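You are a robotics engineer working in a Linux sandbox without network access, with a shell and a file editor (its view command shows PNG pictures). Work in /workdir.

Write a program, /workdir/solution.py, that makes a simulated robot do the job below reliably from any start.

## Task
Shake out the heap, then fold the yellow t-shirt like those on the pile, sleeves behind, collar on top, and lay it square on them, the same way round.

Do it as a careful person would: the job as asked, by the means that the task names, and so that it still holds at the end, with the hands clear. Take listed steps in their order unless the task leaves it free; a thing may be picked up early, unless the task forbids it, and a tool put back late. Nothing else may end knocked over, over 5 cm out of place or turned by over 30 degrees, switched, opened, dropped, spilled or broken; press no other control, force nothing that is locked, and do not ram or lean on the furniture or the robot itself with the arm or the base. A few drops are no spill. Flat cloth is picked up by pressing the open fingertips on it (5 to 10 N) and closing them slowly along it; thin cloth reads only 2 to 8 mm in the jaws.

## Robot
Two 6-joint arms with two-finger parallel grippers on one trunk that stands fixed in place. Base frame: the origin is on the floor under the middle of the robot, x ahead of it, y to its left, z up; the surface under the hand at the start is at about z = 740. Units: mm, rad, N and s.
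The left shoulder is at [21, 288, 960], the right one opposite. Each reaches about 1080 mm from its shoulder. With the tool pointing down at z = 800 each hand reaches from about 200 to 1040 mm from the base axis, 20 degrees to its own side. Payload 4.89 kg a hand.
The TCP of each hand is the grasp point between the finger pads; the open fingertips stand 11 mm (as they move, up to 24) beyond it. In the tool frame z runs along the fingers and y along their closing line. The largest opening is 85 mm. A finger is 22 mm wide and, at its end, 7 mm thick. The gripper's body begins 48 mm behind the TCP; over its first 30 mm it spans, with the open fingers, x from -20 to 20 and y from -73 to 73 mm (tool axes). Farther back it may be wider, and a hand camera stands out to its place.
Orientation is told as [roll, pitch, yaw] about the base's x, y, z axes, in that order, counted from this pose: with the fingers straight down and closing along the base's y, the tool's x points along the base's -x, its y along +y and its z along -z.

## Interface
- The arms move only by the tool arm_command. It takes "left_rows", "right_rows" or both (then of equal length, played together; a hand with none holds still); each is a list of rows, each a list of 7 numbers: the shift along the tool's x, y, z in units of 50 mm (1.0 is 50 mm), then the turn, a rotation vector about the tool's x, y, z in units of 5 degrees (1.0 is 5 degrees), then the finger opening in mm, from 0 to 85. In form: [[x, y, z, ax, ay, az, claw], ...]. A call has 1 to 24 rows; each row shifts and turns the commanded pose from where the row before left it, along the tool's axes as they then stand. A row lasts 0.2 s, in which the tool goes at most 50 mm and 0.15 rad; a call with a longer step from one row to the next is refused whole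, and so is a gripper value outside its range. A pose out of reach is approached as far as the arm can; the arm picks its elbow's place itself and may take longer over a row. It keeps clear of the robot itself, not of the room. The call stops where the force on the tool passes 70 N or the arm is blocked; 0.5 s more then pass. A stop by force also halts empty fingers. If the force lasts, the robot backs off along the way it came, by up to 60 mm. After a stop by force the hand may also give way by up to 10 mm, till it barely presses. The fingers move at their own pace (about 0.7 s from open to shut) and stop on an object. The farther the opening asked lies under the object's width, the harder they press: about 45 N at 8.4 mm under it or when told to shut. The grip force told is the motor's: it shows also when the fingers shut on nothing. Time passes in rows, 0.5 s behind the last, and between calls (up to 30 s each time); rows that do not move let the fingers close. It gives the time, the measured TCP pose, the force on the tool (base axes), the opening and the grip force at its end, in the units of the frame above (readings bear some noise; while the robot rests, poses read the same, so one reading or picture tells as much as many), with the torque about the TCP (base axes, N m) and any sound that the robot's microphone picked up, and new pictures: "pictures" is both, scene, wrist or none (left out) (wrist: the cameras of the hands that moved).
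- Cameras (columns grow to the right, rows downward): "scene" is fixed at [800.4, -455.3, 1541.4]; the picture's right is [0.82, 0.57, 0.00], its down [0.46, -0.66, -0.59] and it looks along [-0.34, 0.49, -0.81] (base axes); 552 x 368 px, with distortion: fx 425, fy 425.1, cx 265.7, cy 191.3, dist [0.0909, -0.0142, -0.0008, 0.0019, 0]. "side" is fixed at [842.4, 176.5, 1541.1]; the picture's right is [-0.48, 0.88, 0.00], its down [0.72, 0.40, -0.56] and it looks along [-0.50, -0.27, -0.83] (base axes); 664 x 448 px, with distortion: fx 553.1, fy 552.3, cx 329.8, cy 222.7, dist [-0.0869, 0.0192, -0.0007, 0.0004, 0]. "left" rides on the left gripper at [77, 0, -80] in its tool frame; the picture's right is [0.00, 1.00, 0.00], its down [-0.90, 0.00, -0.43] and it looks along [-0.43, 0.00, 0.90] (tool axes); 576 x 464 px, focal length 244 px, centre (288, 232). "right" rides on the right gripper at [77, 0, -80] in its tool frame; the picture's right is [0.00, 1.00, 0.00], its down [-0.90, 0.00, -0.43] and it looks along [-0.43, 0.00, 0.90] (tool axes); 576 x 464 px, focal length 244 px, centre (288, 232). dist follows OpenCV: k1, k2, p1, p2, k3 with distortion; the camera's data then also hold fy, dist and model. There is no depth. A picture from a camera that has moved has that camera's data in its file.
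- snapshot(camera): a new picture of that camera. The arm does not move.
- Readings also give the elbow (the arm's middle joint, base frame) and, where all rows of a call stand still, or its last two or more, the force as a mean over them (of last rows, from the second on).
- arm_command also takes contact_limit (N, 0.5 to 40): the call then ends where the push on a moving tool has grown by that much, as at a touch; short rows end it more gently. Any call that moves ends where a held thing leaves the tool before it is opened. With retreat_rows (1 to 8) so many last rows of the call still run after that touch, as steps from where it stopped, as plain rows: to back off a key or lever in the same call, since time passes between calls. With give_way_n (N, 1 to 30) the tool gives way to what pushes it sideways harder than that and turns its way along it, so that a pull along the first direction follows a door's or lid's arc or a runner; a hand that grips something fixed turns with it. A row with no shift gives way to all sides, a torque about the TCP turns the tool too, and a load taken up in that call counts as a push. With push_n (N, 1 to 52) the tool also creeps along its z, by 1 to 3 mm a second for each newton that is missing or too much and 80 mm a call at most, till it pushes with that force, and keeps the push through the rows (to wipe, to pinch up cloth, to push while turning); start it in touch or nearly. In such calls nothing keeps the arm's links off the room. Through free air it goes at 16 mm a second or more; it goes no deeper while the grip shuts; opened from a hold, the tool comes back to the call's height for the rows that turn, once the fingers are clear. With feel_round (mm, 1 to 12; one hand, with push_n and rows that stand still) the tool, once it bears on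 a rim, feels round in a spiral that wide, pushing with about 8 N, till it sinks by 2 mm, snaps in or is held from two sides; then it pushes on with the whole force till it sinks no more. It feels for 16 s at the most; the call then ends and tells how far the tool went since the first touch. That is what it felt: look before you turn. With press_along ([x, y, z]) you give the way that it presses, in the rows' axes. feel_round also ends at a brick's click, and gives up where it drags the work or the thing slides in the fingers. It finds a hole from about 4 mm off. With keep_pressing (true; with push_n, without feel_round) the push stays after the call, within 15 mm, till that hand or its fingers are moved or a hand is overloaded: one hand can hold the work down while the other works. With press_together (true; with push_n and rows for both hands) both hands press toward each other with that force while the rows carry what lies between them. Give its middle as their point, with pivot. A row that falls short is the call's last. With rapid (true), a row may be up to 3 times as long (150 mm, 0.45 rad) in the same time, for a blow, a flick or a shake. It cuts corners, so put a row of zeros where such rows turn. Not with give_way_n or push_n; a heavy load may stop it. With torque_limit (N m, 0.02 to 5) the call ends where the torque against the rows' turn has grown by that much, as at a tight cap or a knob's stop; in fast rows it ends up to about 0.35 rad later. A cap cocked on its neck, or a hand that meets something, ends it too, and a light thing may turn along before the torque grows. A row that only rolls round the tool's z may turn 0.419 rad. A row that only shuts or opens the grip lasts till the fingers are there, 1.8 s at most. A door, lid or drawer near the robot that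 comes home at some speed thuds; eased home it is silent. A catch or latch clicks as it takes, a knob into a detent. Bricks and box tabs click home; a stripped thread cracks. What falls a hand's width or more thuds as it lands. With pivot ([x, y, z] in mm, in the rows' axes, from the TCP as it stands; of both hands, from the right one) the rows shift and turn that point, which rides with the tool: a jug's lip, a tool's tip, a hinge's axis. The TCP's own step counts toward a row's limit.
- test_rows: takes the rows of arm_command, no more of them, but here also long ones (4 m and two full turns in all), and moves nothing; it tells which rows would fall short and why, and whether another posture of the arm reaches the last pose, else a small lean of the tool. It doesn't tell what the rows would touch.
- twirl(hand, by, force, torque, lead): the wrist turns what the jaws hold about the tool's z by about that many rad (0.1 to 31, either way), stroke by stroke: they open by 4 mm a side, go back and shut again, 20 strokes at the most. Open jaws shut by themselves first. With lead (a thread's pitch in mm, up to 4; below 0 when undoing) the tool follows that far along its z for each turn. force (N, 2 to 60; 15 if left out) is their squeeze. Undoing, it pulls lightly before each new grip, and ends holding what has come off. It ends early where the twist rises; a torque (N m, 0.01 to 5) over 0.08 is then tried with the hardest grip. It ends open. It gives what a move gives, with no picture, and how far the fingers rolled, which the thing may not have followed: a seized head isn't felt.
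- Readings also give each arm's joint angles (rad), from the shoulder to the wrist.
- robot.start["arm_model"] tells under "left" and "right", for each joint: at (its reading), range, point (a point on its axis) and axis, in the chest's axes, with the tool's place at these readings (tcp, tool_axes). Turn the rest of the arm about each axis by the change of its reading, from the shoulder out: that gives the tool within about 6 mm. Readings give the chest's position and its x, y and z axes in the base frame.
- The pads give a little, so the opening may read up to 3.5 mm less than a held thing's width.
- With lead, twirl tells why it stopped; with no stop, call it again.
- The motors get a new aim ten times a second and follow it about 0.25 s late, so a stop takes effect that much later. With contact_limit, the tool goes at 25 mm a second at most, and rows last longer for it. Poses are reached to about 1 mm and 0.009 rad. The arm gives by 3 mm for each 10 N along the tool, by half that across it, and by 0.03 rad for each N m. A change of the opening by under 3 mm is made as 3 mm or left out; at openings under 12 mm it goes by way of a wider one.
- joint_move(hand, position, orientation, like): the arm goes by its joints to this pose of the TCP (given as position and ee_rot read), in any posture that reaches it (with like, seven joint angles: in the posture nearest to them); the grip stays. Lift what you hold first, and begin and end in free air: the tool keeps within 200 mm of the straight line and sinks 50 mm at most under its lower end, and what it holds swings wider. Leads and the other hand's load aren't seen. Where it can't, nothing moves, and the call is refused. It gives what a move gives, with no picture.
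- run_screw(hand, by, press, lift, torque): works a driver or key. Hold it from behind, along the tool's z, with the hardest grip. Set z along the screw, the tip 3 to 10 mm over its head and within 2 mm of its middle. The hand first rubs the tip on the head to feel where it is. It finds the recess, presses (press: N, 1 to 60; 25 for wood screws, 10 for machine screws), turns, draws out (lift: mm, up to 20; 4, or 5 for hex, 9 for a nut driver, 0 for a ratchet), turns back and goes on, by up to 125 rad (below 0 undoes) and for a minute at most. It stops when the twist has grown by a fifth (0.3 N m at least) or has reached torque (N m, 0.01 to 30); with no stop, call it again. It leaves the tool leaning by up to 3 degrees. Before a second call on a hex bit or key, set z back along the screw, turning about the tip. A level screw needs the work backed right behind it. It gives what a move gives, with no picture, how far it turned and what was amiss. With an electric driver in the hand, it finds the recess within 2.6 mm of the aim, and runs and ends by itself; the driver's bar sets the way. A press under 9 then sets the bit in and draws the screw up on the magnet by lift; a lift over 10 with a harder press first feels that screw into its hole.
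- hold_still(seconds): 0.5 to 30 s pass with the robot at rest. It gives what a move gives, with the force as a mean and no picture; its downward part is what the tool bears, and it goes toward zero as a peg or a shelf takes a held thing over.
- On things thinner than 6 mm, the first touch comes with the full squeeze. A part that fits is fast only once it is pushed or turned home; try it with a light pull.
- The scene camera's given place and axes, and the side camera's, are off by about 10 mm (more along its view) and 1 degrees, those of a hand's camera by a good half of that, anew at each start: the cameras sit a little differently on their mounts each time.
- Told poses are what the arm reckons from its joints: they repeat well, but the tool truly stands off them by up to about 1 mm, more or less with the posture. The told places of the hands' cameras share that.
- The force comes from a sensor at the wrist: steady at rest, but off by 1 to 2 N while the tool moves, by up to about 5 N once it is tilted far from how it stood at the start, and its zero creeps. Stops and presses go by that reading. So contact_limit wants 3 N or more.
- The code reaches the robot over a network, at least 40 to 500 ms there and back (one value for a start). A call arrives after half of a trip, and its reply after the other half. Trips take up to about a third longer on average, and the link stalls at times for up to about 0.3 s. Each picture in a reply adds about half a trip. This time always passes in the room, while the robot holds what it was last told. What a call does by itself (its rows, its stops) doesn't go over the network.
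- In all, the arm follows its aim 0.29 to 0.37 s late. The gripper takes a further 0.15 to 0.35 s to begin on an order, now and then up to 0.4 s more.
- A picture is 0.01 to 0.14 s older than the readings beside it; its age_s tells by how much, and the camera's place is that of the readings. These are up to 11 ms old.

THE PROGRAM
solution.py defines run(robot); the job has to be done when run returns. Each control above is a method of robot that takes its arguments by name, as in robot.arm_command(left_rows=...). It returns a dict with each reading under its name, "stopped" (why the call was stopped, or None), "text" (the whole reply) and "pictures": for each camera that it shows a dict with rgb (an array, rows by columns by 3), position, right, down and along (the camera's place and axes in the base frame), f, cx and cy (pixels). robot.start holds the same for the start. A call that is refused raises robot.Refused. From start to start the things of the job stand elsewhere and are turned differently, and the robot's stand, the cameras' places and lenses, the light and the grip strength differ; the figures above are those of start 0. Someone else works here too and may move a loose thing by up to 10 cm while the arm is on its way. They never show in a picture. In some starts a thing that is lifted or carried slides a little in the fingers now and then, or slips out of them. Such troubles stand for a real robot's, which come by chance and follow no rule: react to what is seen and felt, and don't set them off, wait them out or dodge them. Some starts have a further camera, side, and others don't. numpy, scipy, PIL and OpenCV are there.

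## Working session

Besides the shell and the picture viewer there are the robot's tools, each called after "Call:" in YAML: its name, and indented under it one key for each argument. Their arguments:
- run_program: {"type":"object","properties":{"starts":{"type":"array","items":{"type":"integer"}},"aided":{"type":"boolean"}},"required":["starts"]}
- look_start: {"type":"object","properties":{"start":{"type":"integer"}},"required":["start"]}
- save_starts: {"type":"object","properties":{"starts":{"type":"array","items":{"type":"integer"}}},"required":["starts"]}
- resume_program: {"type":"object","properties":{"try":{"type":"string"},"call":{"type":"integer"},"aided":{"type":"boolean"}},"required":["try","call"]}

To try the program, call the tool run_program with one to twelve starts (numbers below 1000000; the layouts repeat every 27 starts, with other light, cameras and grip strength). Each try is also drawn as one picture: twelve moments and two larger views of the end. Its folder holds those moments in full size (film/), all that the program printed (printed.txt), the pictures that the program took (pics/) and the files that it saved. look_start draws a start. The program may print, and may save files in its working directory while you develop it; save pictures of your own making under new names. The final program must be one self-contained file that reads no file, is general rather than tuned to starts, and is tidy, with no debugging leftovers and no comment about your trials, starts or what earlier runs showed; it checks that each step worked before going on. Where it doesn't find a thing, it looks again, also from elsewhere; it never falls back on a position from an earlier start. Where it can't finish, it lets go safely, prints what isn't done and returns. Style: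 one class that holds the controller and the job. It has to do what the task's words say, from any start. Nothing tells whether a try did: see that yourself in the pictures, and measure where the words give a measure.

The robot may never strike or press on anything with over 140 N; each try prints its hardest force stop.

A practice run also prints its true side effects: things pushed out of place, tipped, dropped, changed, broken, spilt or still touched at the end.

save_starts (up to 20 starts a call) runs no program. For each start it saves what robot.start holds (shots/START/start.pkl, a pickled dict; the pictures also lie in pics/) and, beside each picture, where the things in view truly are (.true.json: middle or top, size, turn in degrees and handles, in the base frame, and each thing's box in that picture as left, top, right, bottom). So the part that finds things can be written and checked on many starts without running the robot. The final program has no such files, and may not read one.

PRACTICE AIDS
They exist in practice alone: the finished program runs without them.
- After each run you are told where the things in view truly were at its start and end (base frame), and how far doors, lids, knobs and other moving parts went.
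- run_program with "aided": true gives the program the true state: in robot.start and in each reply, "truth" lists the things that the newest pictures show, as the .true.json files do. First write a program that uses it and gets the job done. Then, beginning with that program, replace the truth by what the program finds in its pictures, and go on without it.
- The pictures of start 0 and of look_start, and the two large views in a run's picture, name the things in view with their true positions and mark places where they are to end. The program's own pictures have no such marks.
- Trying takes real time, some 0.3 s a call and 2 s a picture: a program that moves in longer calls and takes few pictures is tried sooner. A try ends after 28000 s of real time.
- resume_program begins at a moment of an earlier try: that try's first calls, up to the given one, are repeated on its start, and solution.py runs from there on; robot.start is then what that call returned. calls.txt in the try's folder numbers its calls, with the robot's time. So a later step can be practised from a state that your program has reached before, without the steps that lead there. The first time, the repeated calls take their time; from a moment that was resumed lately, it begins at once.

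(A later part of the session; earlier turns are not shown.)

Call:
run_program:
  starts: [324,330,332,346,348,350,337,325,327,328,335,336]
  aided: true

```text
start 324: the program ran to its end; ended at 63 s after 37 calls; force stops 0; side effects: none; picture: runs/010_start324/film.png
truly, at the start (base frame, mm): yellow tie-dyed t-shirt middle [654.0, -61.0, 774.0], its own corners (two of the hem, then the upper outer ends) [[732.0, -81.0, 742.0], [661.0, -67.0, 741.0], [642.0, 48.0, 741.0], [680.0, -151.0, 741.0]], the middle of its top edge [580.0, -9.0, 748.0], 20% lying open; folded blue t-shirt middle [402.0, -517.0, 771.0], turned -105.0 degrees; folded pink t-shirt middle [407.0, -520.0, 750.0], turned -106.0 degrees
truly, at the end (base frame, mm): yellow tie-dyed t-shirt middle [601.0, -364.0, 760.0], its own corners (two of the hem, then the upper outer ends) [[722.0, -419.0, 741.0], [484.0, -278.0, 742.0], [411.0, -270.0, 749.0], [759.0, -470.0, 755.0]], the middle of its top edge [583.0, -348.0, 751.0], 29% lying open; folded blue t-shirt middle [402.0, -517.0, 771.0], turned -105.0 degrees; folded pink t-shirt middle [407.0, -520.0, 750.0], turned -106.0 degrees
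Not done: a pose was out of reach

start 330: the program ran to its end; ended at 191 s after 89 calls; force stops 0; side effects: none; picture: runs/010_start330/film.png
truly, at the start (base frame, mm): yellow tie-dyed t-shirt middle [767.0, 39.0, 774.0], its own corners (two of the hem, then the upper outer ends) [[811.0, 106.0, 742.0], [774.0, 43.0, 741.0], [660.0, 64.0, 741.0], [860.0, 33.0, 741.0]], the middle of its top edge [692.0, -13.0, 748.0], 20% lying open
truly, at the end (base frame, mm): yellow tie-dyed t-shirt middle [724.0, -132.0, 744.0], its own corners (two of the hem, then the upper outer ends) [[558.0, 78.0, 754.0], [842.0, 91.0, 748.0], [961.0, -220.0, 747.0], [535.0, -273.0, 754.0]], the middle of its top edge [740.0, -333.0, 742.0], 95% lying open; folded blue t-shirt middle [931.0, -480.0, 771.0], turned -49.0 degrees; folded pink t-shirt middle [938.0, -477.0, 750.0], turned -50.0 degrees
Not done: a pose was out of reach

start 332: the program ran to its end; ended at 578 s after 262 calls; force stops 0; side effects: none; picture: runs/010_start332/film.png
truly, at the start (base frame, mm): yellow tie-dyed t-shirt middle [692.0, 108.0, 774.0], its own corners (two of the hem, then the upper outer ends) [[714.0, 185.0, 742.0], [698.0, 115.0, 741.0], [583.0, 98.0, 741.0], [783.0, 132.0, 741.0]], the middle of its top edge [638.0, 35.0, 748.0], 20% lying open
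truly, at the end (base frame, mm): yellow tie-dyed t-shirt middle [661.0, 7.0, 746.0], its own corners (two of the hem, then the upper outer ends) [[535.0, -215.0, 742.0], [400.0, 7.0, 742.0], [696.0, 172.0, 751.0], [790.0, -75.0, 741.0]], the middle of its top edge [828.0, 109.0, 742.0], 83% lying open; folded blue t-shirt middle [812.0, -353.0, 771.0], turned -13.0 degrees; folded pink t-shirt middle [815.0, -350.0, 750.0], turned -14.0 degrees
Not done: the shirt would not lie flat

start 346: the program ran to its end; ended at 350 s after 178 calls; force stops 0; side effects: none; picture: runs/010_start346/film.png
truly, at the start (base frame, mm): yellow tie-dyed t-shirt middle [648.0, 6.0, 774.0], its own corners (two of the hem, then the upper outer ends) [[718.0, 47.0, 742.0], [657.0, 7.0, 741.0], [563.0, 75.0, 741.0], [730.0, -39.0, 741.0]], the middle of its top edge [559.0, -9.0, 748.0], 20% lying open
truly, at the end (base frame, mm): yellow tie-dyed t-shirt middle [937.0, -360.0, 791.0], its own corners (two of the hem, then the upper outer ends) [[990.0, -363.0, 795.0], [846.0, -444.0, 801.0], [956.0, -290.0, 801.0], [996.0, -288.0, 777.0]], the middle of its top edge [866.0, -274.0, 744.0], 26% lying open

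start 348: the program ran to its end; ended at 60 s after 37 calls; force stops 0; side effects: none; picture: runs/010_start348/film.png
truly, at the start (base frame, mm): yellow tie-dyed t-shirt middle [757.0, -83.0, 774.0], its own corners (two of the hem, then the upper outer ends) [[827.0, -42.0, 742.0], [766.0, -82.0, 741.0], [672.0, -13.0, 741.0], [838.0, -129.0, 741.0]], the middle of its top edge [667.0, -97.0, 748.0], 20% lying open; folded blue t-shirt middle [536.0, -553.0, 771.0], turned -95.0 degrees; folded pink t-shirt middle [543.0, -557.0, 750.0], turned -96.0 degrees
truly, at the end (base frame, mm): yellow tie-dyed t-shirt middle [616.0, -332.0, 760.0], its own corners (two of the hem, then the upper outer ends) [[784.0, -364.0, 741.0], [522.0, -276.0, 741.0], [404.0, -263.0, 754.0], [790.0, -423.0, 741.0]], the middle of its top edge [597.0, -322.0, 753.0], 27% lying open; folded blue t-shirt middle [536.0, -553.0, 771.0], turned -95.0 degrees; folded pink t-shirt middle [543.0, -557.0, 750.0], turned -96.0 degrees
Not done: a pose was out of reach

start 350: the program ran to its end; ended at 274 s after 143 calls; force stops 0; side effects: none; picture: runs/010_start350/film.png
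truly, at the start (base frame, mm): yellow tie-dyed t-shirt middle [811.0, -11.0, 774.0], its own corners (two of the hem, then the upper outer ends) [[887.0, -36.0, 742.0], [817.0, -18.0, 741.0], [805.0, 98.0, 741.0], [830.0, -103.0, 741.0]], the middle of its top edge [740.0, 45.0, 748.0], 20% lying open; folded blue t-shirt middle [587.0, -581.0, 771.0], turned -76.0 degrees; folded pink t-shirt middle [594.0, -573.0, 750.0], turned -77.0 degrees
truly, at the end (base frame, mm): yellow tie-dyed t-shirt middle [578.0, -579.0, 807.0], its own corners (two of the hem, then the upper outer ends) [[544.0, -556.0, 787.0], [641.0, -630.0, 783.0], [531.0, -595.0, 797.0], [526.0, -569.0, 799.0]], the middle of its top edge [663.0, -526.0, 783.0], 22% lying open; folded blue t-shirt middle [586.0, -581.0, 771.0], turned -76.0 degrees; folded pink t-shirt middle [594.0, -573.0, 750.0], turned -77.0 degrees

start 337: the program ran to its end; ended at 186 s after 107 calls; force stops 0; side effects: tee on the floor; picture: runs/010_start337/film.png
truly, at the start (base frame, mm): yellow tie-dyed t-shirt middle [527.0, 395.0, 774.0], its own corners (two of the hem, then the upper outer ends) [[607.0, 391.0, 742.0], [534.0, 390.0, 741.0], [493.0, 499.0, 741.0], [570.0, 312.0, 741.0]], the middle of its top edge [443.0, 431.0, 748.0], 20% lying open; folded blue t-shirt middle [345.0, -94.0, 771.0], turned -85.0 degrees; folded pink t-shirt middle [354.0, -89.0, 750.0], turned -86.0 degrees
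truly, at the end (base frame, mm): yellow tie-dyed t-shirt middle [739.0, 626.0, 22.0], its own corners (two of the hem, then the upper outer ends) [[748.0, 543.0, 2.0], [624.0, 560.0, 2.0], [684.0, 790.0, 12.0], [781.0, 563.0, 1.0]], the middle of its top edge [772.0, 646.0, 38.0], 29% lying open
Not done: the shirt is not to be seen

start 325: the program ran to its end; ended at 375 s after 192 calls; force stops 0; side effects: none; picture: runs/010_start325/film.png
truly, at the start (base frame, mm): yellow tie-dyed t-shirt middle [622.0, -38.0, 774.0], its own corners (two of the hem, then the upper outer ends) [[698.0, -13.0, 742.0], [631.0, -40.0, 741.0], [553.0, 47.0, 741.0], [692.0, -100.0, 741.0]], the middle of its top edge [531.0, -34.0, 748.0], 20% lying open; folded blue t-shirt middle [487.0, -577.0, 771.0], turned -95.0 degrees; folded pink t-shirt middle [494.0, -581.0, 750.0], turned -96.0 degrees
truly, at the end (base frame, mm): yellow tie-dyed t-shirt middle [577.0, -516.0, 783.0], its own corners (two of the hem, then the upper outer ends) [[469.0, -549.0, 793.0], [499.0, -555.0, 808.0], [629.0, -515.0, 761.0], [677.0, -454.0, 759.0]], the middle of its top edge [653.0, -418.0, 742.0], 28% lying open; folded blue t-shirt middle [484.0, -577.0, 771.0], turned -94.0 degrees; folded pink t-shirt middle [491.0, -580.0, 750.0], turned -95.0 degrees

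start 327: the program ran to its end; ended at 480 s after 223 calls; force stops 0; side effects: none; picture: runs/010_start327/film.png
truly, at the start (base frame, mm): yellow tie-dyed t-shirt middle [786.0, 0.0, 774.0], its own corners (two of the hem, then the upper outer ends) [[866.0, 11.0, 742.0], [795.0, -3.0, 741.0], [734.0, 96.0, 741.0], [844.0, -74.0, 741.0]], the middle of its top edge [698.0, 20.0, 748.0], 20% lying open; folded blue t-shirt middle [563.0, -549.0, 771.0], turned -105.0 degrees; folded pink t-shirt middle [569.0, -553.0, 750.0], turned -106.0 degrees
truly, at the end (base frame, mm): yellow tie-dyed t-shirt middle [674.0, -205.0, 745.0], its own corners (two of the hem, then the upper outer ends) [[430.0, -327.0, 747.0], [485.0, -7.0, 747.0], [775.0, -17.0, 743.0], [739.0, -391.0, 741.0]], the middle of its top edge [859.0, -239.0, 742.0], 91% lying open; folded blue t-shirt middle [563.0, -549.0, 771.0], turned -105.0 degrees; folded pink t-shirt middle [569.0, -553.0, 750.0], turned -106.0 degrees
Not done: the shirt would not lie flat

start 328: the program ran to its end; ended at 403 s after 170 calls; force stops 0; side effects: none; picture: runs/010_start328/film.png
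truly, at the start (base frame, mm): yellow tie-dyed t-shirt middle [709.0, 17.0, 774.0], its own corners (two of the hem, then the upper outer ends) [[762.0, 77.0, 742.0], [718.0, 20.0, 741.0], [607.0, 55.0, 741.0], [801.0, -2.0, 741.0]], the middle of its top edge [629.0, -25.0, 748.0], 20% lying open
truly, at the end (base frame, mm): yellow tie-dyed t-shirt middle [754.0, -136.0, 746.0], its own corners (two of the hem, then the upper outer ends) [[799.0, 105.0, 754.0], [576.0, 6.0, 742.0], [563.0, -322.0, 746.0], [977.0, -118.0, 762.0]], the middle of its top edge [827.0, -305.0, 742.0], 89% lying open; folded blue t-shirt middle [966.0, -430.0, 771.0], turned -57.0 degrees; folded pink t-shirt middle [974.0, -430.0, 750.0], turned -58.0 degrees
Not done: a pose was out of reach

start 335: the program ran to its end; ended at 440 s after 230 calls; force stops 0; side effects: none; picture: runs/010_start335/film.png
truly, at the start (base frame, mm): yellow tie-dyed t-shirt middle [636.0, 49.0, 774.0], its own corners (two of the hem, then the upper outer ends) [[690.0, 109.0, 742.0], [644.0, 52.0, 741.0], [534.0, 89.0, 741.0], [727.0, 30.0, 741.0]], the middle of its top edge [555.0, 8.0, 748.0], 20% lying open
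truly, at the end (base frame, mm): yellow tie-dyed t-shirt middle [852.0, -455.0, 800.0], its own corners (two of the hem, then the upper outer ends) [[867.0, -363.0, 786.0], [903.0, -429.0, 786.0], [884.0, -451.0, 799.0], [842.0, -490.0, 790.0]], the middle of its top edge [904.0, -329.0, 783.0], 24% lying open

start 336: the program ran to its end; ended at 61 s after 37 calls; force stops 0; side effects: none; picture: runs/010_start336/film.png
truly, at the start (base frame, mm): yellow tie-dyed t-shirt middle [577.0, -72.0, 774.0], its own corners (two of the hem, then the upper outer ends) [[657.0, -79.0, 742.0], [585.0, -77.0, 741.0], [547.0, 33.0, 741.0], [617.0, -156.0, 741.0]], the middle of its top edge [495.0, -32.0, 748.0], 20% lying open; folded blue t-shirt middle [419.0, -598.0, 771.0], turned -79.0 degrees; folded pink t-shirt middle [427.0, -590.0, 750.0], turned -80.0 degrees
truly, at the end (base frame, mm): yellow tie-dyed t-shirt middle [542.0, -379.0, 756.0], its own corners (two of the hem, then the upper outer ends) [[669.0, -435.0, 741.0], [429.0, -273.0, 741.0], [338.0, -283.0, 741.0], [717.0, -481.0, 746.0]], the middle of its top edge [524.0, -360.0, 756.0], 32% lying open; folded blue t-shirt middle [419.0, -598.0, 771.0], turned -79.0 degrees; folded pink t-shirt middle [427.0, -590.0, 750.0], turned -80.0 degrees
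Not done: a pose was out of reach
```

```bash
cd /workdir; ls; ls runs | tail -30; wc -l src/main.py
```

```text
dev
pics
runs
shots
solution.py
src
start0
tmp
007_start54
007_start81
008_start31
008_start4
008_start58
008_start85
009_start0
009_start13
009_start16
009_start19
009_start2
009_start21
009_start22
009_start24
009_start26
009_start6
009_start8
009_start9
010_start324
010_start325
010_start327
010_start328
010_start330
010_start332
010_start335
010_start336
010_start337
010_start346
010_start348
010_start350
1082 src/main.py
```

```bash
cd /workdir; sed -n 1,480p src/main.py
```

```text
"""Shake out a heaped T-shirt, fold it, and lay it on the pile of folded shirts.

Lengths are in mm and angles in rad.
A pose is [x, y, z, yaw, lean x, lean y, opening], told for the tips of the shut fingers.
A station is a pose with an eighth number: how far the hand may lean from it to stay in reach.
A track is the list of stations that one hand goes through.
A frame is [x, y, heading]; a shirt's frame lies mid-hem (or mid-fold) and heads for the collar.
"""
import itertools
import warnings

import cv2
import numpy as np
from scipy import ndimage
from scipy.optimize import least_squares
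from scipy.spatial.distance import cdist
from scipy.spatial.transform import Rotation

HANDS = ('left', 'right')
SIDE = {'left': 1, 'right': -1}
BASE = {hand: np.array([60.0, 420.0 * SIDE[hand], 960.0]) for hand in HANDS}
PARK = {hand: np.array([430.0, 560.0 * SIDE[hand], 1060, 0, 0, 0, 85]) for hand in HANDS}
UP = np.array([0.0, 0.0, 1.0])
POINTING_DOWN = np.diag([-1.0, 1.0, -1.0])
FINGERTIP = 24.0
HAND_BALLS = np.array([
    (0, 0, -16, 24), (0, 0, -49, 32), (0, 35, -84, 30), (0, -35, -84, 30), (77, 0, -109, 28),
    (-48, 0, -124, 26), (0, 0, -124, 44), (0, 0, -164, 44), (0, 0, -214, 46), (0, 0, -266, 48),
    (0, 0, -314, 46)], float)
LEANS = np.array([(0.0, 0.0)] + [
    (size * np.cos(turn), size * np.sin(turn))
    for size, count in ((0.2, 8), (0.4, 8), (0.6, 12), (0.85, 12), (1.1, 12))
    for turn in np.arange(count) * 2 * np.pi / count])
PRESSED, LANDING, FREE = 0.0, 0.45, 1.0
FINGERS_IN_PICTURE = np.array([
    (0, 335), (90, 325), (145, 262), (230, 262), (240, 330), (228, 392), (348, 392), (336, 330),
    (346, 262), (431, 262), (486, 325), (576, 335), (576, 464), (0, 464)])

TABLE = 740.0
CRUISE = 140.0
CELL = 2.0

HALF_WIDTH = 154.0
LENGTH = 436.0
CUFF = np.array([315.0, 228.0])
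SHOULDER = np.array([385.0, 145.0])
HEM_EDGES = [[(110, HALF_WIDTH), (0, HALF_WIDTH), (0, -HALF_WIDTH), (110, -HALF_WIDTH)]]
BODY_EDGES = [[(220, HALF_WIDTH + 4), (0, HALF_WIDTH), (0, -HALF_WIDTH), (220, -HALF_WIDTH - 4)]]
FLAT_OUTLINE = [[(0, HALF_WIDTH), CUFF, (LENGTH, 50), (LENGTH, -50), CUFF * (1, -1),
                 (0, -HALF_WIDTH), (0, HALF_WIDTH)]]

JAW = 36.0
CORNER_INSET = 18.0
HEM_INSET = -2.0
SWEEP = (45.0, 6.0, 0.0)
LAND_LEAN = 0.4
PACKET_JAW = 50.0
PACKET_INSET = 12.0
SHAKES = 3
SETTLE = 2.0


def wrap(angle):
    return (angle + np.pi) % (2 * np.pi) - np.pi


def heading(vector):
    return np.arctan2(vector[..., 1], vector[..., 0])


def direction(angle):
    return np.stack([np.cos(angle), np.sin(angle)], -1)


def length(vector):
    return np.linalg.norm(vector, axis=-1)


def turned(points, angle):
    x, y = np.moveaxis(np.asarray(points, float), -1, 0)
    cos, sin = np.cos(angle), np.sin(angle)
    return np.stack([x * cos - y * sin, x * sin + y * cos], -1)


def to_world(frame, points):
    return frame[..., :2] + turned(points, frame[..., 2])


def to_frame(frame, points):
    return turned(points - frame[:2], -frame[2])


def dotted(lines, spacing):
    """Points about `spacing` apart along each of these polylines."""
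    pieces = [np.linspace(a, b, int(length(b - a) / spacing) + 1, endpoint=False)
              for line in lines for a, b in zip(np.array(line[:-1]), np.array(line[1:]))]
    return np.vstack(pieces)


def grid_around(centre, reach, cell):
    steps = np.arange(-reach, reach, cell)
    return np.stack(np.meshgrid(centre[0] + steps, centre[1] + steps), -1)


def leaning(lean):
    return Rotation.from_rotvec(np.c_[lean[:, 1], -lean[:, 0], np.zeros(len(lean))])


def tool_axes(poses):
    yaw = Rotation.from_rotvec(np.outer(poses[:, 3], UP))
    return (leaning(poses[:, 4:6]) * yaw).as_matrix() @ POINTING_DOWN


class ShirtFolder:
    """Drives the two arms and does the job."""

    def __init__(self, robot):
        self.robot = robot
        self.state = robot.start
        self.pose = {hand: PARK[hand].copy() for hand in HANDS}
        self.mounts = {hand: np.zeros(6) for hand in HANDS}
        self.edges = np.zeros((0, 3))
        self.walls = np.zeros((0, 3))
        self.pile = None
        self.shirt_place = None
        self.random = np.random.default_rng(0)
        self.read_poses()

    # ------------------------------------------------------------------ the arms and their room

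    def arm(self, hand, poses):
        """For each pose: the arm's margin to its limits and the room, and balls that cover it."""
        base, side = BASE[hand], SIDE[hand]
        axes = tool_axes(poses)
        wrist = poses[:, :3] - (242 + FINGERTIP) * axes[:, :, 2]
        away = (wrist - base)[:, :2]
        swing = heading(away) + side * np.arcsin(np.minimum(134 / length(away), 1))
        outward = np.c_[direction(swing), np.zeros(len(poses))]
        across = np.cross(UP, outward)
        link = np.cross(axes[:, :, 2], across)
        link /= length(link)[:, None]
        joint = wrist - 100 * link
        radius, rise = ((joint - base) * outward).sum(1), joint[:, 2] - base[2]
        span = np.hypot(radius, rise)
        bend = np.arccos(np.clip((425 ** 2 + span ** 2 - 392 ** 2) / (850 * span), -1, 1))
        pitch = (np.arctan2(rise, radius) + bend)[:, None]
        upper = 425 * (np.cos(pitch) * outward + np.sin(pitch) * UP)
        offset = side * across
        forearm, elbow = joint + 127 * offset, base + upper + 7 * offset
        centres = [poses[:, :3] + axes @ ball[:3] for ball in HAND_BALLS]
        centres += [joint, joint - 45 * link, joint + 63 * offset, forearm, forearm + 35 * offset]
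        centres += [forearm + (elbow - forearm) * part for part in (0.2, 0.4, 0.6, 0.8, 1)]
        centres += [base + 138 * offset + upper * part for part in (0.2, 0.4, 0.6, 0.8, 1)]
        sizes = np.r_[HAND_BALLS[:, 3], 48, 46, 46, 50, 48, 45, 45, 45, 50, 60, 55, 55, 55, 55, 60]
        centres = np.stack(centres, 1)
        near, size = centres[:, :16], sizes[:16]
        roll = np.arctan2((axes[:, :, 1] * link).sum(1), -(axes[:, :, 0] * link).sum(1))
        floor = np.full(near.shape[:2], TABLE)
        if self.pile:
            floor[self.from_pile(near[..., :2]) < size] = self.pile['top']
        margins = [
            802 - span, span - 215, radius - 178, 100 * (2.9 - abs(roll)),
            100 * (3.3 - abs(poses[:, 3] - swing)),
            (near[..., 0] - size - np.where(near[..., 2] < 900, 170, 65)).min(1),
            2 * (near[..., 2] - size - floor)[:, 2:].min(1)]
        for wall in self.walls:
            margins.append((wall[2] - 25 - centres[..., :2] @ wall[:2] - sizes).min(1))
        return np.min(margins, 0), np.dstack([centres, np.tile(sizes, (len(poses), 1))])

    @staticmethod
    def gaps(balls, others):
        """The clearance between each posture of one arm and each posture of the other."""
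        a, b = balls.reshape(-1, 4), others.reshape(-1, 4)
        gaps = cdist(a[:, :3], b[:, :3]) - a[:, 3:] - b[:, 3]
        return gaps.reshape(len(balls), -1, len(others), others.shape[1]).min((1, 3))

    def margin(self, paths):
        """The least margin along these paths, to the limits, the room and the other arm."""
        count = len(next(iter(paths.values())))
        (margins, left), (others, right) = [
            self.arm(hand, paths.get(hand, np.tile(self.pose[hand], (count, 1)))) for hand in HANDS]
        gap = min(self.gaps(a[None], b[None])[0, 0] for a, b in zip(left, right))
        return min(margins.min(), others.min(), gap)

    def from_edges(self, points):
        """How far these points lie inside the table's edges."""
        return (self.edges[:, 2] - points @ self.edges[:, :2].T).min(-1)

    def from_pile(self, points):
        """How far these points lie outside the pile."""
        size = self.pile['size']
        beyond = abs(to_frame(self.pile['frame'], points) - (size[0] / 2, 0)) - size / 2
        return length(np.maximum(beyond, 0)) + np.minimum(beyond.max(-1), 0)

    # ------------------------------------------------------------------ moving

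    def read_poses(self):
        """Take the commanded poses from the readings."""
        for hand in HANDS:
            turn = Rotation.from_euler('xyz', self.state[hand + '_ee_rot'])
            fingers = -turn.apply(UP)
            tip = np.array(self.state[hand + '_position']) + FINGERTIP * fingers
            lean = fingers[:2] / np.sinc(np.arccos(min(-fingers[2], 1)) / np.pi)
            yaw = heading((leaning(lean[None]).inv() * turn).apply((1, 0, 0))[0])
            before = self.pose[hand][3]
            self.pose[hand] = np.r_[tip, before + wrap(yaw - before), lean, self.pose[hand][6]]

    def holds(self, hand):
        return self.pose[hand][6] == 0 and 0.9 < self.state[hand + '_finger_gap'] < 40

    def command(self, paths, **options):
        """One call with a row for each pose. Tells whether it ran to its end."""
        for hand, path in paths.items():
            poses = np.vstack([self.pose[hand], path])
            axes = tool_axes(poses)
            back = axes[:-1].transpose(0, 2, 1)
            shifts = back @ np.diff(poses[:, :3] - FINGERTIP * axes[:, :, 2], axis=0)[..., None]
            turns = Rotation.from_matrix(back @ axes[1:]).as_rotvec()
            rows = np.c_[shifts[..., 0] / 50, np.degrees(turns) / 5, path[:, 6]]
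            options[hand + '_rows'] = rows.tolist()
        self.state = self.robot.arm_command(**options)
        self.pose.update({hand: path[-1].copy() for hand, path in paths.items()})
        stopped = self.state['stopped'] or ''
        if 'out of reach' in self.state['text']:
            stopped = 'a pose was out of reach'
        if stopped:
            self.read_poses()
            if 'left the tool' not in stopped and 'as was asked' not in stopped:
                raise RuntimeError(stopped)
        return not stopped

    def in_rows(self, ways, step, turn):
        """Cut the hands' ways into rows that they play together."""
        ways = {hand: np.vstack([self.pose[hand], np.array(way)[:, :7]])
                for hand, way in ways.items()}
        moves = np.array([np.diff(way, axis=0) for way in ways.values()])
        turns = abs(moves[..., 3]) + length(moves[..., 4:6])
        counts = np.maximum(length(moves[..., :3]) / step, turns / turn).max(0).astype(int) + 1
        paths = {}
        for hand, way in ways.items():
            paths[hand] = np.vstack([np.linspace(np.r_[a[:6], b[6]], b, count + 1)[1:]
                                     for a, b, count in zip(way, way[1:], counts)])
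        return paths

    def glide(self, ways, step=40, turn=0.14, **options):
        """Go through these poses. If cloth slips out on the way, the hands go on without it."""
        paths = self.in_rows(ways, step, turn)
        if self.margin(paths) < min(-14, self.margin({'left': self.pose['left'][None]}) - 2):
            raise RuntimeError('the way is not clear')
        while len(next(iter(paths.values()))):
            part = {hand: path[:24] for hand, path in paths.items()}
            if self.command(part, **options):
                paths = {hand: path[24:] for hand, path in paths.items()}
            elif 'contact_limit' in options:
                return
            else:
                done = np.argmin(sum(length(part[hand][:, :3] - self.pose[hand][:3])
                                     for hand in part))
                paths = self.in_rows({hand: path[done:] for hand, path in paths.items()},
                                     step, turn)

    @staticmethod
    def swing(hand, start, end):
        """Poses on an arc round the arm's base."""
        base, ends = BASE[hand][:2], []
        for pose in (start, end):
            angle = heading(pose[:2] - base)
            ends.append(np.r_[length(pose[:2] - base), angle, pose[2:4], turned(pose[4:6], -angle)])
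        way = np.linspace(*ends, 13)[1:]
        return np.c_[base + way[:, :1] * direction(way[:, 1]), way[:, 2:4],
                     turned(way[:, 4:6], way[:, 1]), np.full(len(way), end[6])]

    def travel(self, goals):
        """Take the empty hands to these poses, by turns if need be. A hand with no goal parks."""
        now, goal = dict(self.pose), {**PARK, **{hand: pose[:7] for hand, pose in goals.items()}}
        routes = [[now, goal]]
        routes += [[now, {**now, hand: goal[hand]}, goal] for hand in HANDS]
        routes += [[now, {**now, first: PARK[first]}, PARK, {**PARK, second: goal[second]}, goal]
                   for first in HANDS for second in HANDS]
        best = (-np.inf, None)
        for route in routes:
            legs = [{hand: self.swing(hand, a[hand], b[hand]) for hand in HANDS}
                    for a, b in zip(route, route[1:])]
            margin = min(self.margin(leg) for leg in legs)
            if margin > best[0] + 2:
                best = (margin, legs)
            if margin > 0:
                break
        for leg in best[1]:
            size = max(length((way[-1] - self.pose[hand])[:6] * (1, 1, 1, 250, 250, 250))
                       for hand, way in leg.items())
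            every = 1 if size > 700 else 2 if size > 300 else 4
            self.glide({hand: way[every - 1::every] for hand, way in leg.items()}, 90, 0.35,
                       rapid=True)

    def pinch(self, plan):
        """Go to the plan's first stations and pinch up the cloth at its second ones."""
        self.travel({hand: track[0] for hand, track in plan.items()})
        self.glide({hand: track[[0, 1]] for hand, track in plan.items()})
        rows = {hand: np.tile(self.pose[hand], (4, 1)) for hand in plan}
        for path in rows.values():
            path[-1, 6] = 0
        self.command(rows, push_n=7)
        self.read_poses()
        for hand in plan:
            self.pose[hand][2] -= 2
        if all(self.holds(hand) for hand in plan):
            return True
        self.glide({hand: [np.r_[self.pose[hand][:6], JAW]] for hand in plan})
        self.glide({hand: track[:1] for hand, track in plan.items()})
        return False

    def set_down(self, plan, step=35):
        """Carry the cloth through the plan; its last two stations wipe the held edge flat."""
        self.glide({hand: track[:-2] for hand, track in plan.items()}, step)
        held = all(self.holds(hand) for hand in plan)
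        self.glide({hand: [np.r_[track[-3, :6], track[-2, 6]]] for hand, track in plan.items()})
        self.glide({hand: track[-2:-1] for hand, track in plan.items()}, 15)
        self.glide({hand: track[-1:] for hand, track in plan.items()})
        return held

    def let_go(self):
        """Lower whatever is held, open the hands and lift them clear."""
        self.read_poses()
        for opening, height in ((None, CRUISE), (JAW, None), (JAW, CRUISE)):
            ways = {}
            for hand in HANDS:
                pose = self.pose[hand].copy()
                if opening is None and self.holds(hand):
                    pose[2] = min(pose[2], TABLE + height)
                elif opening and height:
                    pose[2] = max(pose[2], TABLE + height)
                elif opening:
                    pose[6] = max(pose[6], opening)
                ways[hand] = [pose]
            try:
                self.command({hand: path[:24]
                              for hand, path in self.in_rows(ways, 30, 0.14).items()})
            except (RuntimeError, self.robot.Refused) as trouble:
                print('While letting go:', trouble)

    # ------------------------------------------------------------------ planning

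    def postures(self, hand, track):
        """The ways that a hand may lean at each station, cheapest first, or None."""
        track = track.copy()
        outward = heading(track[0, :2] - BASE[hand][:2])
        track[:, 3] += outward + wrap(track[0, 3] - outward) - track[0, 3]
        rolls = (abs(LEANS[:, 1]) < 1e-6) & (length(LEANS) < 0.7)
        station, lean = np.nonzero((track[:, 7:] > PRESSED) | rolls)
        poses = track[station, :7]
        poses[:, 4:6] += turned(LEANS[lean], poses[:, 3])
        margins, balls = self.arm(hand, poses)
        costs = (length(LEANS[lean]) / np.maximum(track[station, 7], 0.35)) ** 2
        costs += np.maximum(0, 1 - margins / 25)
        usable = (margins > 0) & (length(poses[:, 4:6]) < 1.2)
        choices = []
        for index in range(len(track)):
            found = np.flatnonzero(usable & (station == index))
            if not len(found):
                return None
            found = found[np.argsort(costs[found])[:16]]
            choices.append((costs[found], poses[found], balls[found]))
        return choices

    def pair_up(self, choices):
        """The cheapest postures, station by station, that keep the arms apart."""
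        total, poses = 0, []
        for station in zip(*choices):
            costs, picks = station[0][0], [0] * len(station)
            if len(station) == 2:
                (own, _, balls), (other, _, others) = station
                costs = own[:1] + other[:1]
                if self.gaps(balls[:1], others[:1])[0, 0] < 30:
                    gaps = self.gaps(balls, others)
                    costs = own[:, None] + other + np.maximum(0, 1 - gaps / 30)
                    costs[gaps < 4] = np.inf
                    picks = np.unravel_index(costs.argmin(), costs.shape)
            total += costs.min()
            if total == np.inf:
                return np.inf, None
            poses.append([choice[1][pick] for choice, pick in zip(station, picks)])
        return total, np.array(poses).transpose(1, 0, 2)

    def arrange(self, tracks, turns=2, hands=None):
        """Share tracks out to the hands, each turned as suits it best: (cost, plan)."""
        best = (np.inf, None)
        for order in [hands] if hands else itertools.permutations(HANDS, len(tracks)):
            options = []
            for hand, track in zip(order, tracks):
                found = []
                for turn in np.arange(turns) * 2 * np.pi / turns:
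                    choices = self.postures(hand, track + np.eye(8)[3] * turn)
                    if choices:
                        extra = 1.5 * np.sin(turn) ** 2
                        found.append((sum(c[0][0] for c in choices) + extra, extra, choices))
                options.append(sorted(found, key=lambda option: option[0])[:3])
                if not found:
                    break
            for option in itertools.product(*options):
                least, extra, choices = zip(*option)
                if sum(least) < best[0]:
                    cost, poses = self.pair_up(choices)
                    if cost + sum(extra) < best[0]:
                        best = (cost + sum(extra), dict(zip(order, poses)))
        return best

    @staticmethod
    def track(start, way, stations):
        """A track along `way`; each station is (distance, height, lean, opening, freedom)."""
        distance, height, lean, opening, freedom = np.array(stations, float).T
        return np.c_[start + np.outer(distance, way), TABLE + height,
                     np.full(len(height), heading(np.array(way)) + np.pi / 2),
                     -np.outer(lean, way), opening, freedom]

    @staticmethod
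    def placed(frame, tracks):
        tracks = np.array(tracks)
        tracks[..., :2] = to_world(frame, tracks[..., :2])
        tracks[..., 3] += frame[2]
        tracks[..., 4:6] = turned(tracks[..., 4:6], frame[2])
        return tracks

    @staticmethod
    def pick_up(floor=0, opening=JAW):
        return [(0, CRUISE, 0, opening, PRESSED), (0, floor + 5, 0, opening, PRESSED)]

    @staticmethod
    def put_down(distance, floor=0, opening=22):
        return [(distance, floor + 11, LAND_LEAN, 0, LANDING),
                (distance + SWEEP[0], floor + SWEEP[1], SWEEP[2], opening, LANDING),
                (distance + SWEEP[0], floor + CRUISE, SWEEP[2], opening, FREE)]

    def fold_track(self, start, way, distance, floor):
        """Take an edge over an arc and put it down that far along `way`."""
        arc = [(distance * along, floor * along + distance * up, LAND_LEAN * along, 0, FREE)
               for along, up in ((0.12, 0.25), (0.5, 0.4), (0.85, 0.28))]
        return self.track(start, way, self.pick_up() + arc + self.put_down(distance, floor))

    def side_fold(self, side, hem_corner, cuff):
        """Tracks in the shirt's frame that fold one side and its sleeve onto the back."""
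        crease = self.pile['size'][1] / 2 - 5
        return [self.fold_track(point, (0, -side), 2 * (side * point[1] - crease) - JAW / 2 - 12,
                                floor) for point, floor in ((hem_corner, 4), (cuff, 10))]

    def hem_fold(self, grips, shirt_length):
        """Tracks in the shirt's frame that bring the hem up to the collar."""
        crease = shirt_length - self.pile['size'][0] + 8
        return [self.fold_track(grip, (1, 0), 2 * (crease - grip[0]) - JAW / 2 - 34, 18)
                for grip in grips]

    def lay_tracks(self, offsets, drop):
        """Tracks in the frame of the held edge that lay hanging cloth out behind the hands."""
        stations = [(-drop - 20, drop, 0, 0, FREE), (90 - drop, drop + 30, 0, 0, FREE),
                    (-drop / 2, drop * 0.46, 0.1, 0, FREE), (-70, 48, LAND_LEAN, 0, FREE)]
        return np.array([self.track((0, offset), (-1, 0), stations + self.put_down(-15))
                         for offset in offsets])

    def lifted(self, grips, onward, spin):
        """Put before `onward` the stations that pinch at `grips` and turn by `spin` on the way."""
        start, end = grips[:, :2].mean(0), onward[:, 0, :2].mean(0)
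        tracks = []
        for grip, rest in zip(grips, onward):
            way = direction(grip[2])
            rise = rest[0, 2] - TABLE
            track = self.track(grip[:2], way, self.pick_up(*grip[3:]) + [
                (0, max(rise * up, grip[3] + 90), 0, 0, FREE) for up in (0.3, 0.8, 1, 1)])
            for station, part in zip(track[2:], (0, 0.25, 0.5, 0.75)):
                station[:2] = start + (end - start) * part
                station[:2] += turned(grip[:2] - start, spin * part)
                station[3] += spin * part
            rest = rest.copy()
            rest[:, 3] = track[0, 3] + spin
            tracks.append(np.vstack([track, rest]))
        return np.array(tracks)

    def carry_packet(self, frame, floor, flip, goal, goal_floor):
        """Plan how one hand takes the folded shirt by its fold and draws it into place."""
        grip = np.array([np.r_[to_world(frame, (PACKET_INSET, 0)), frame[2], floor + 16,
                               PACKET_JAW]])
```

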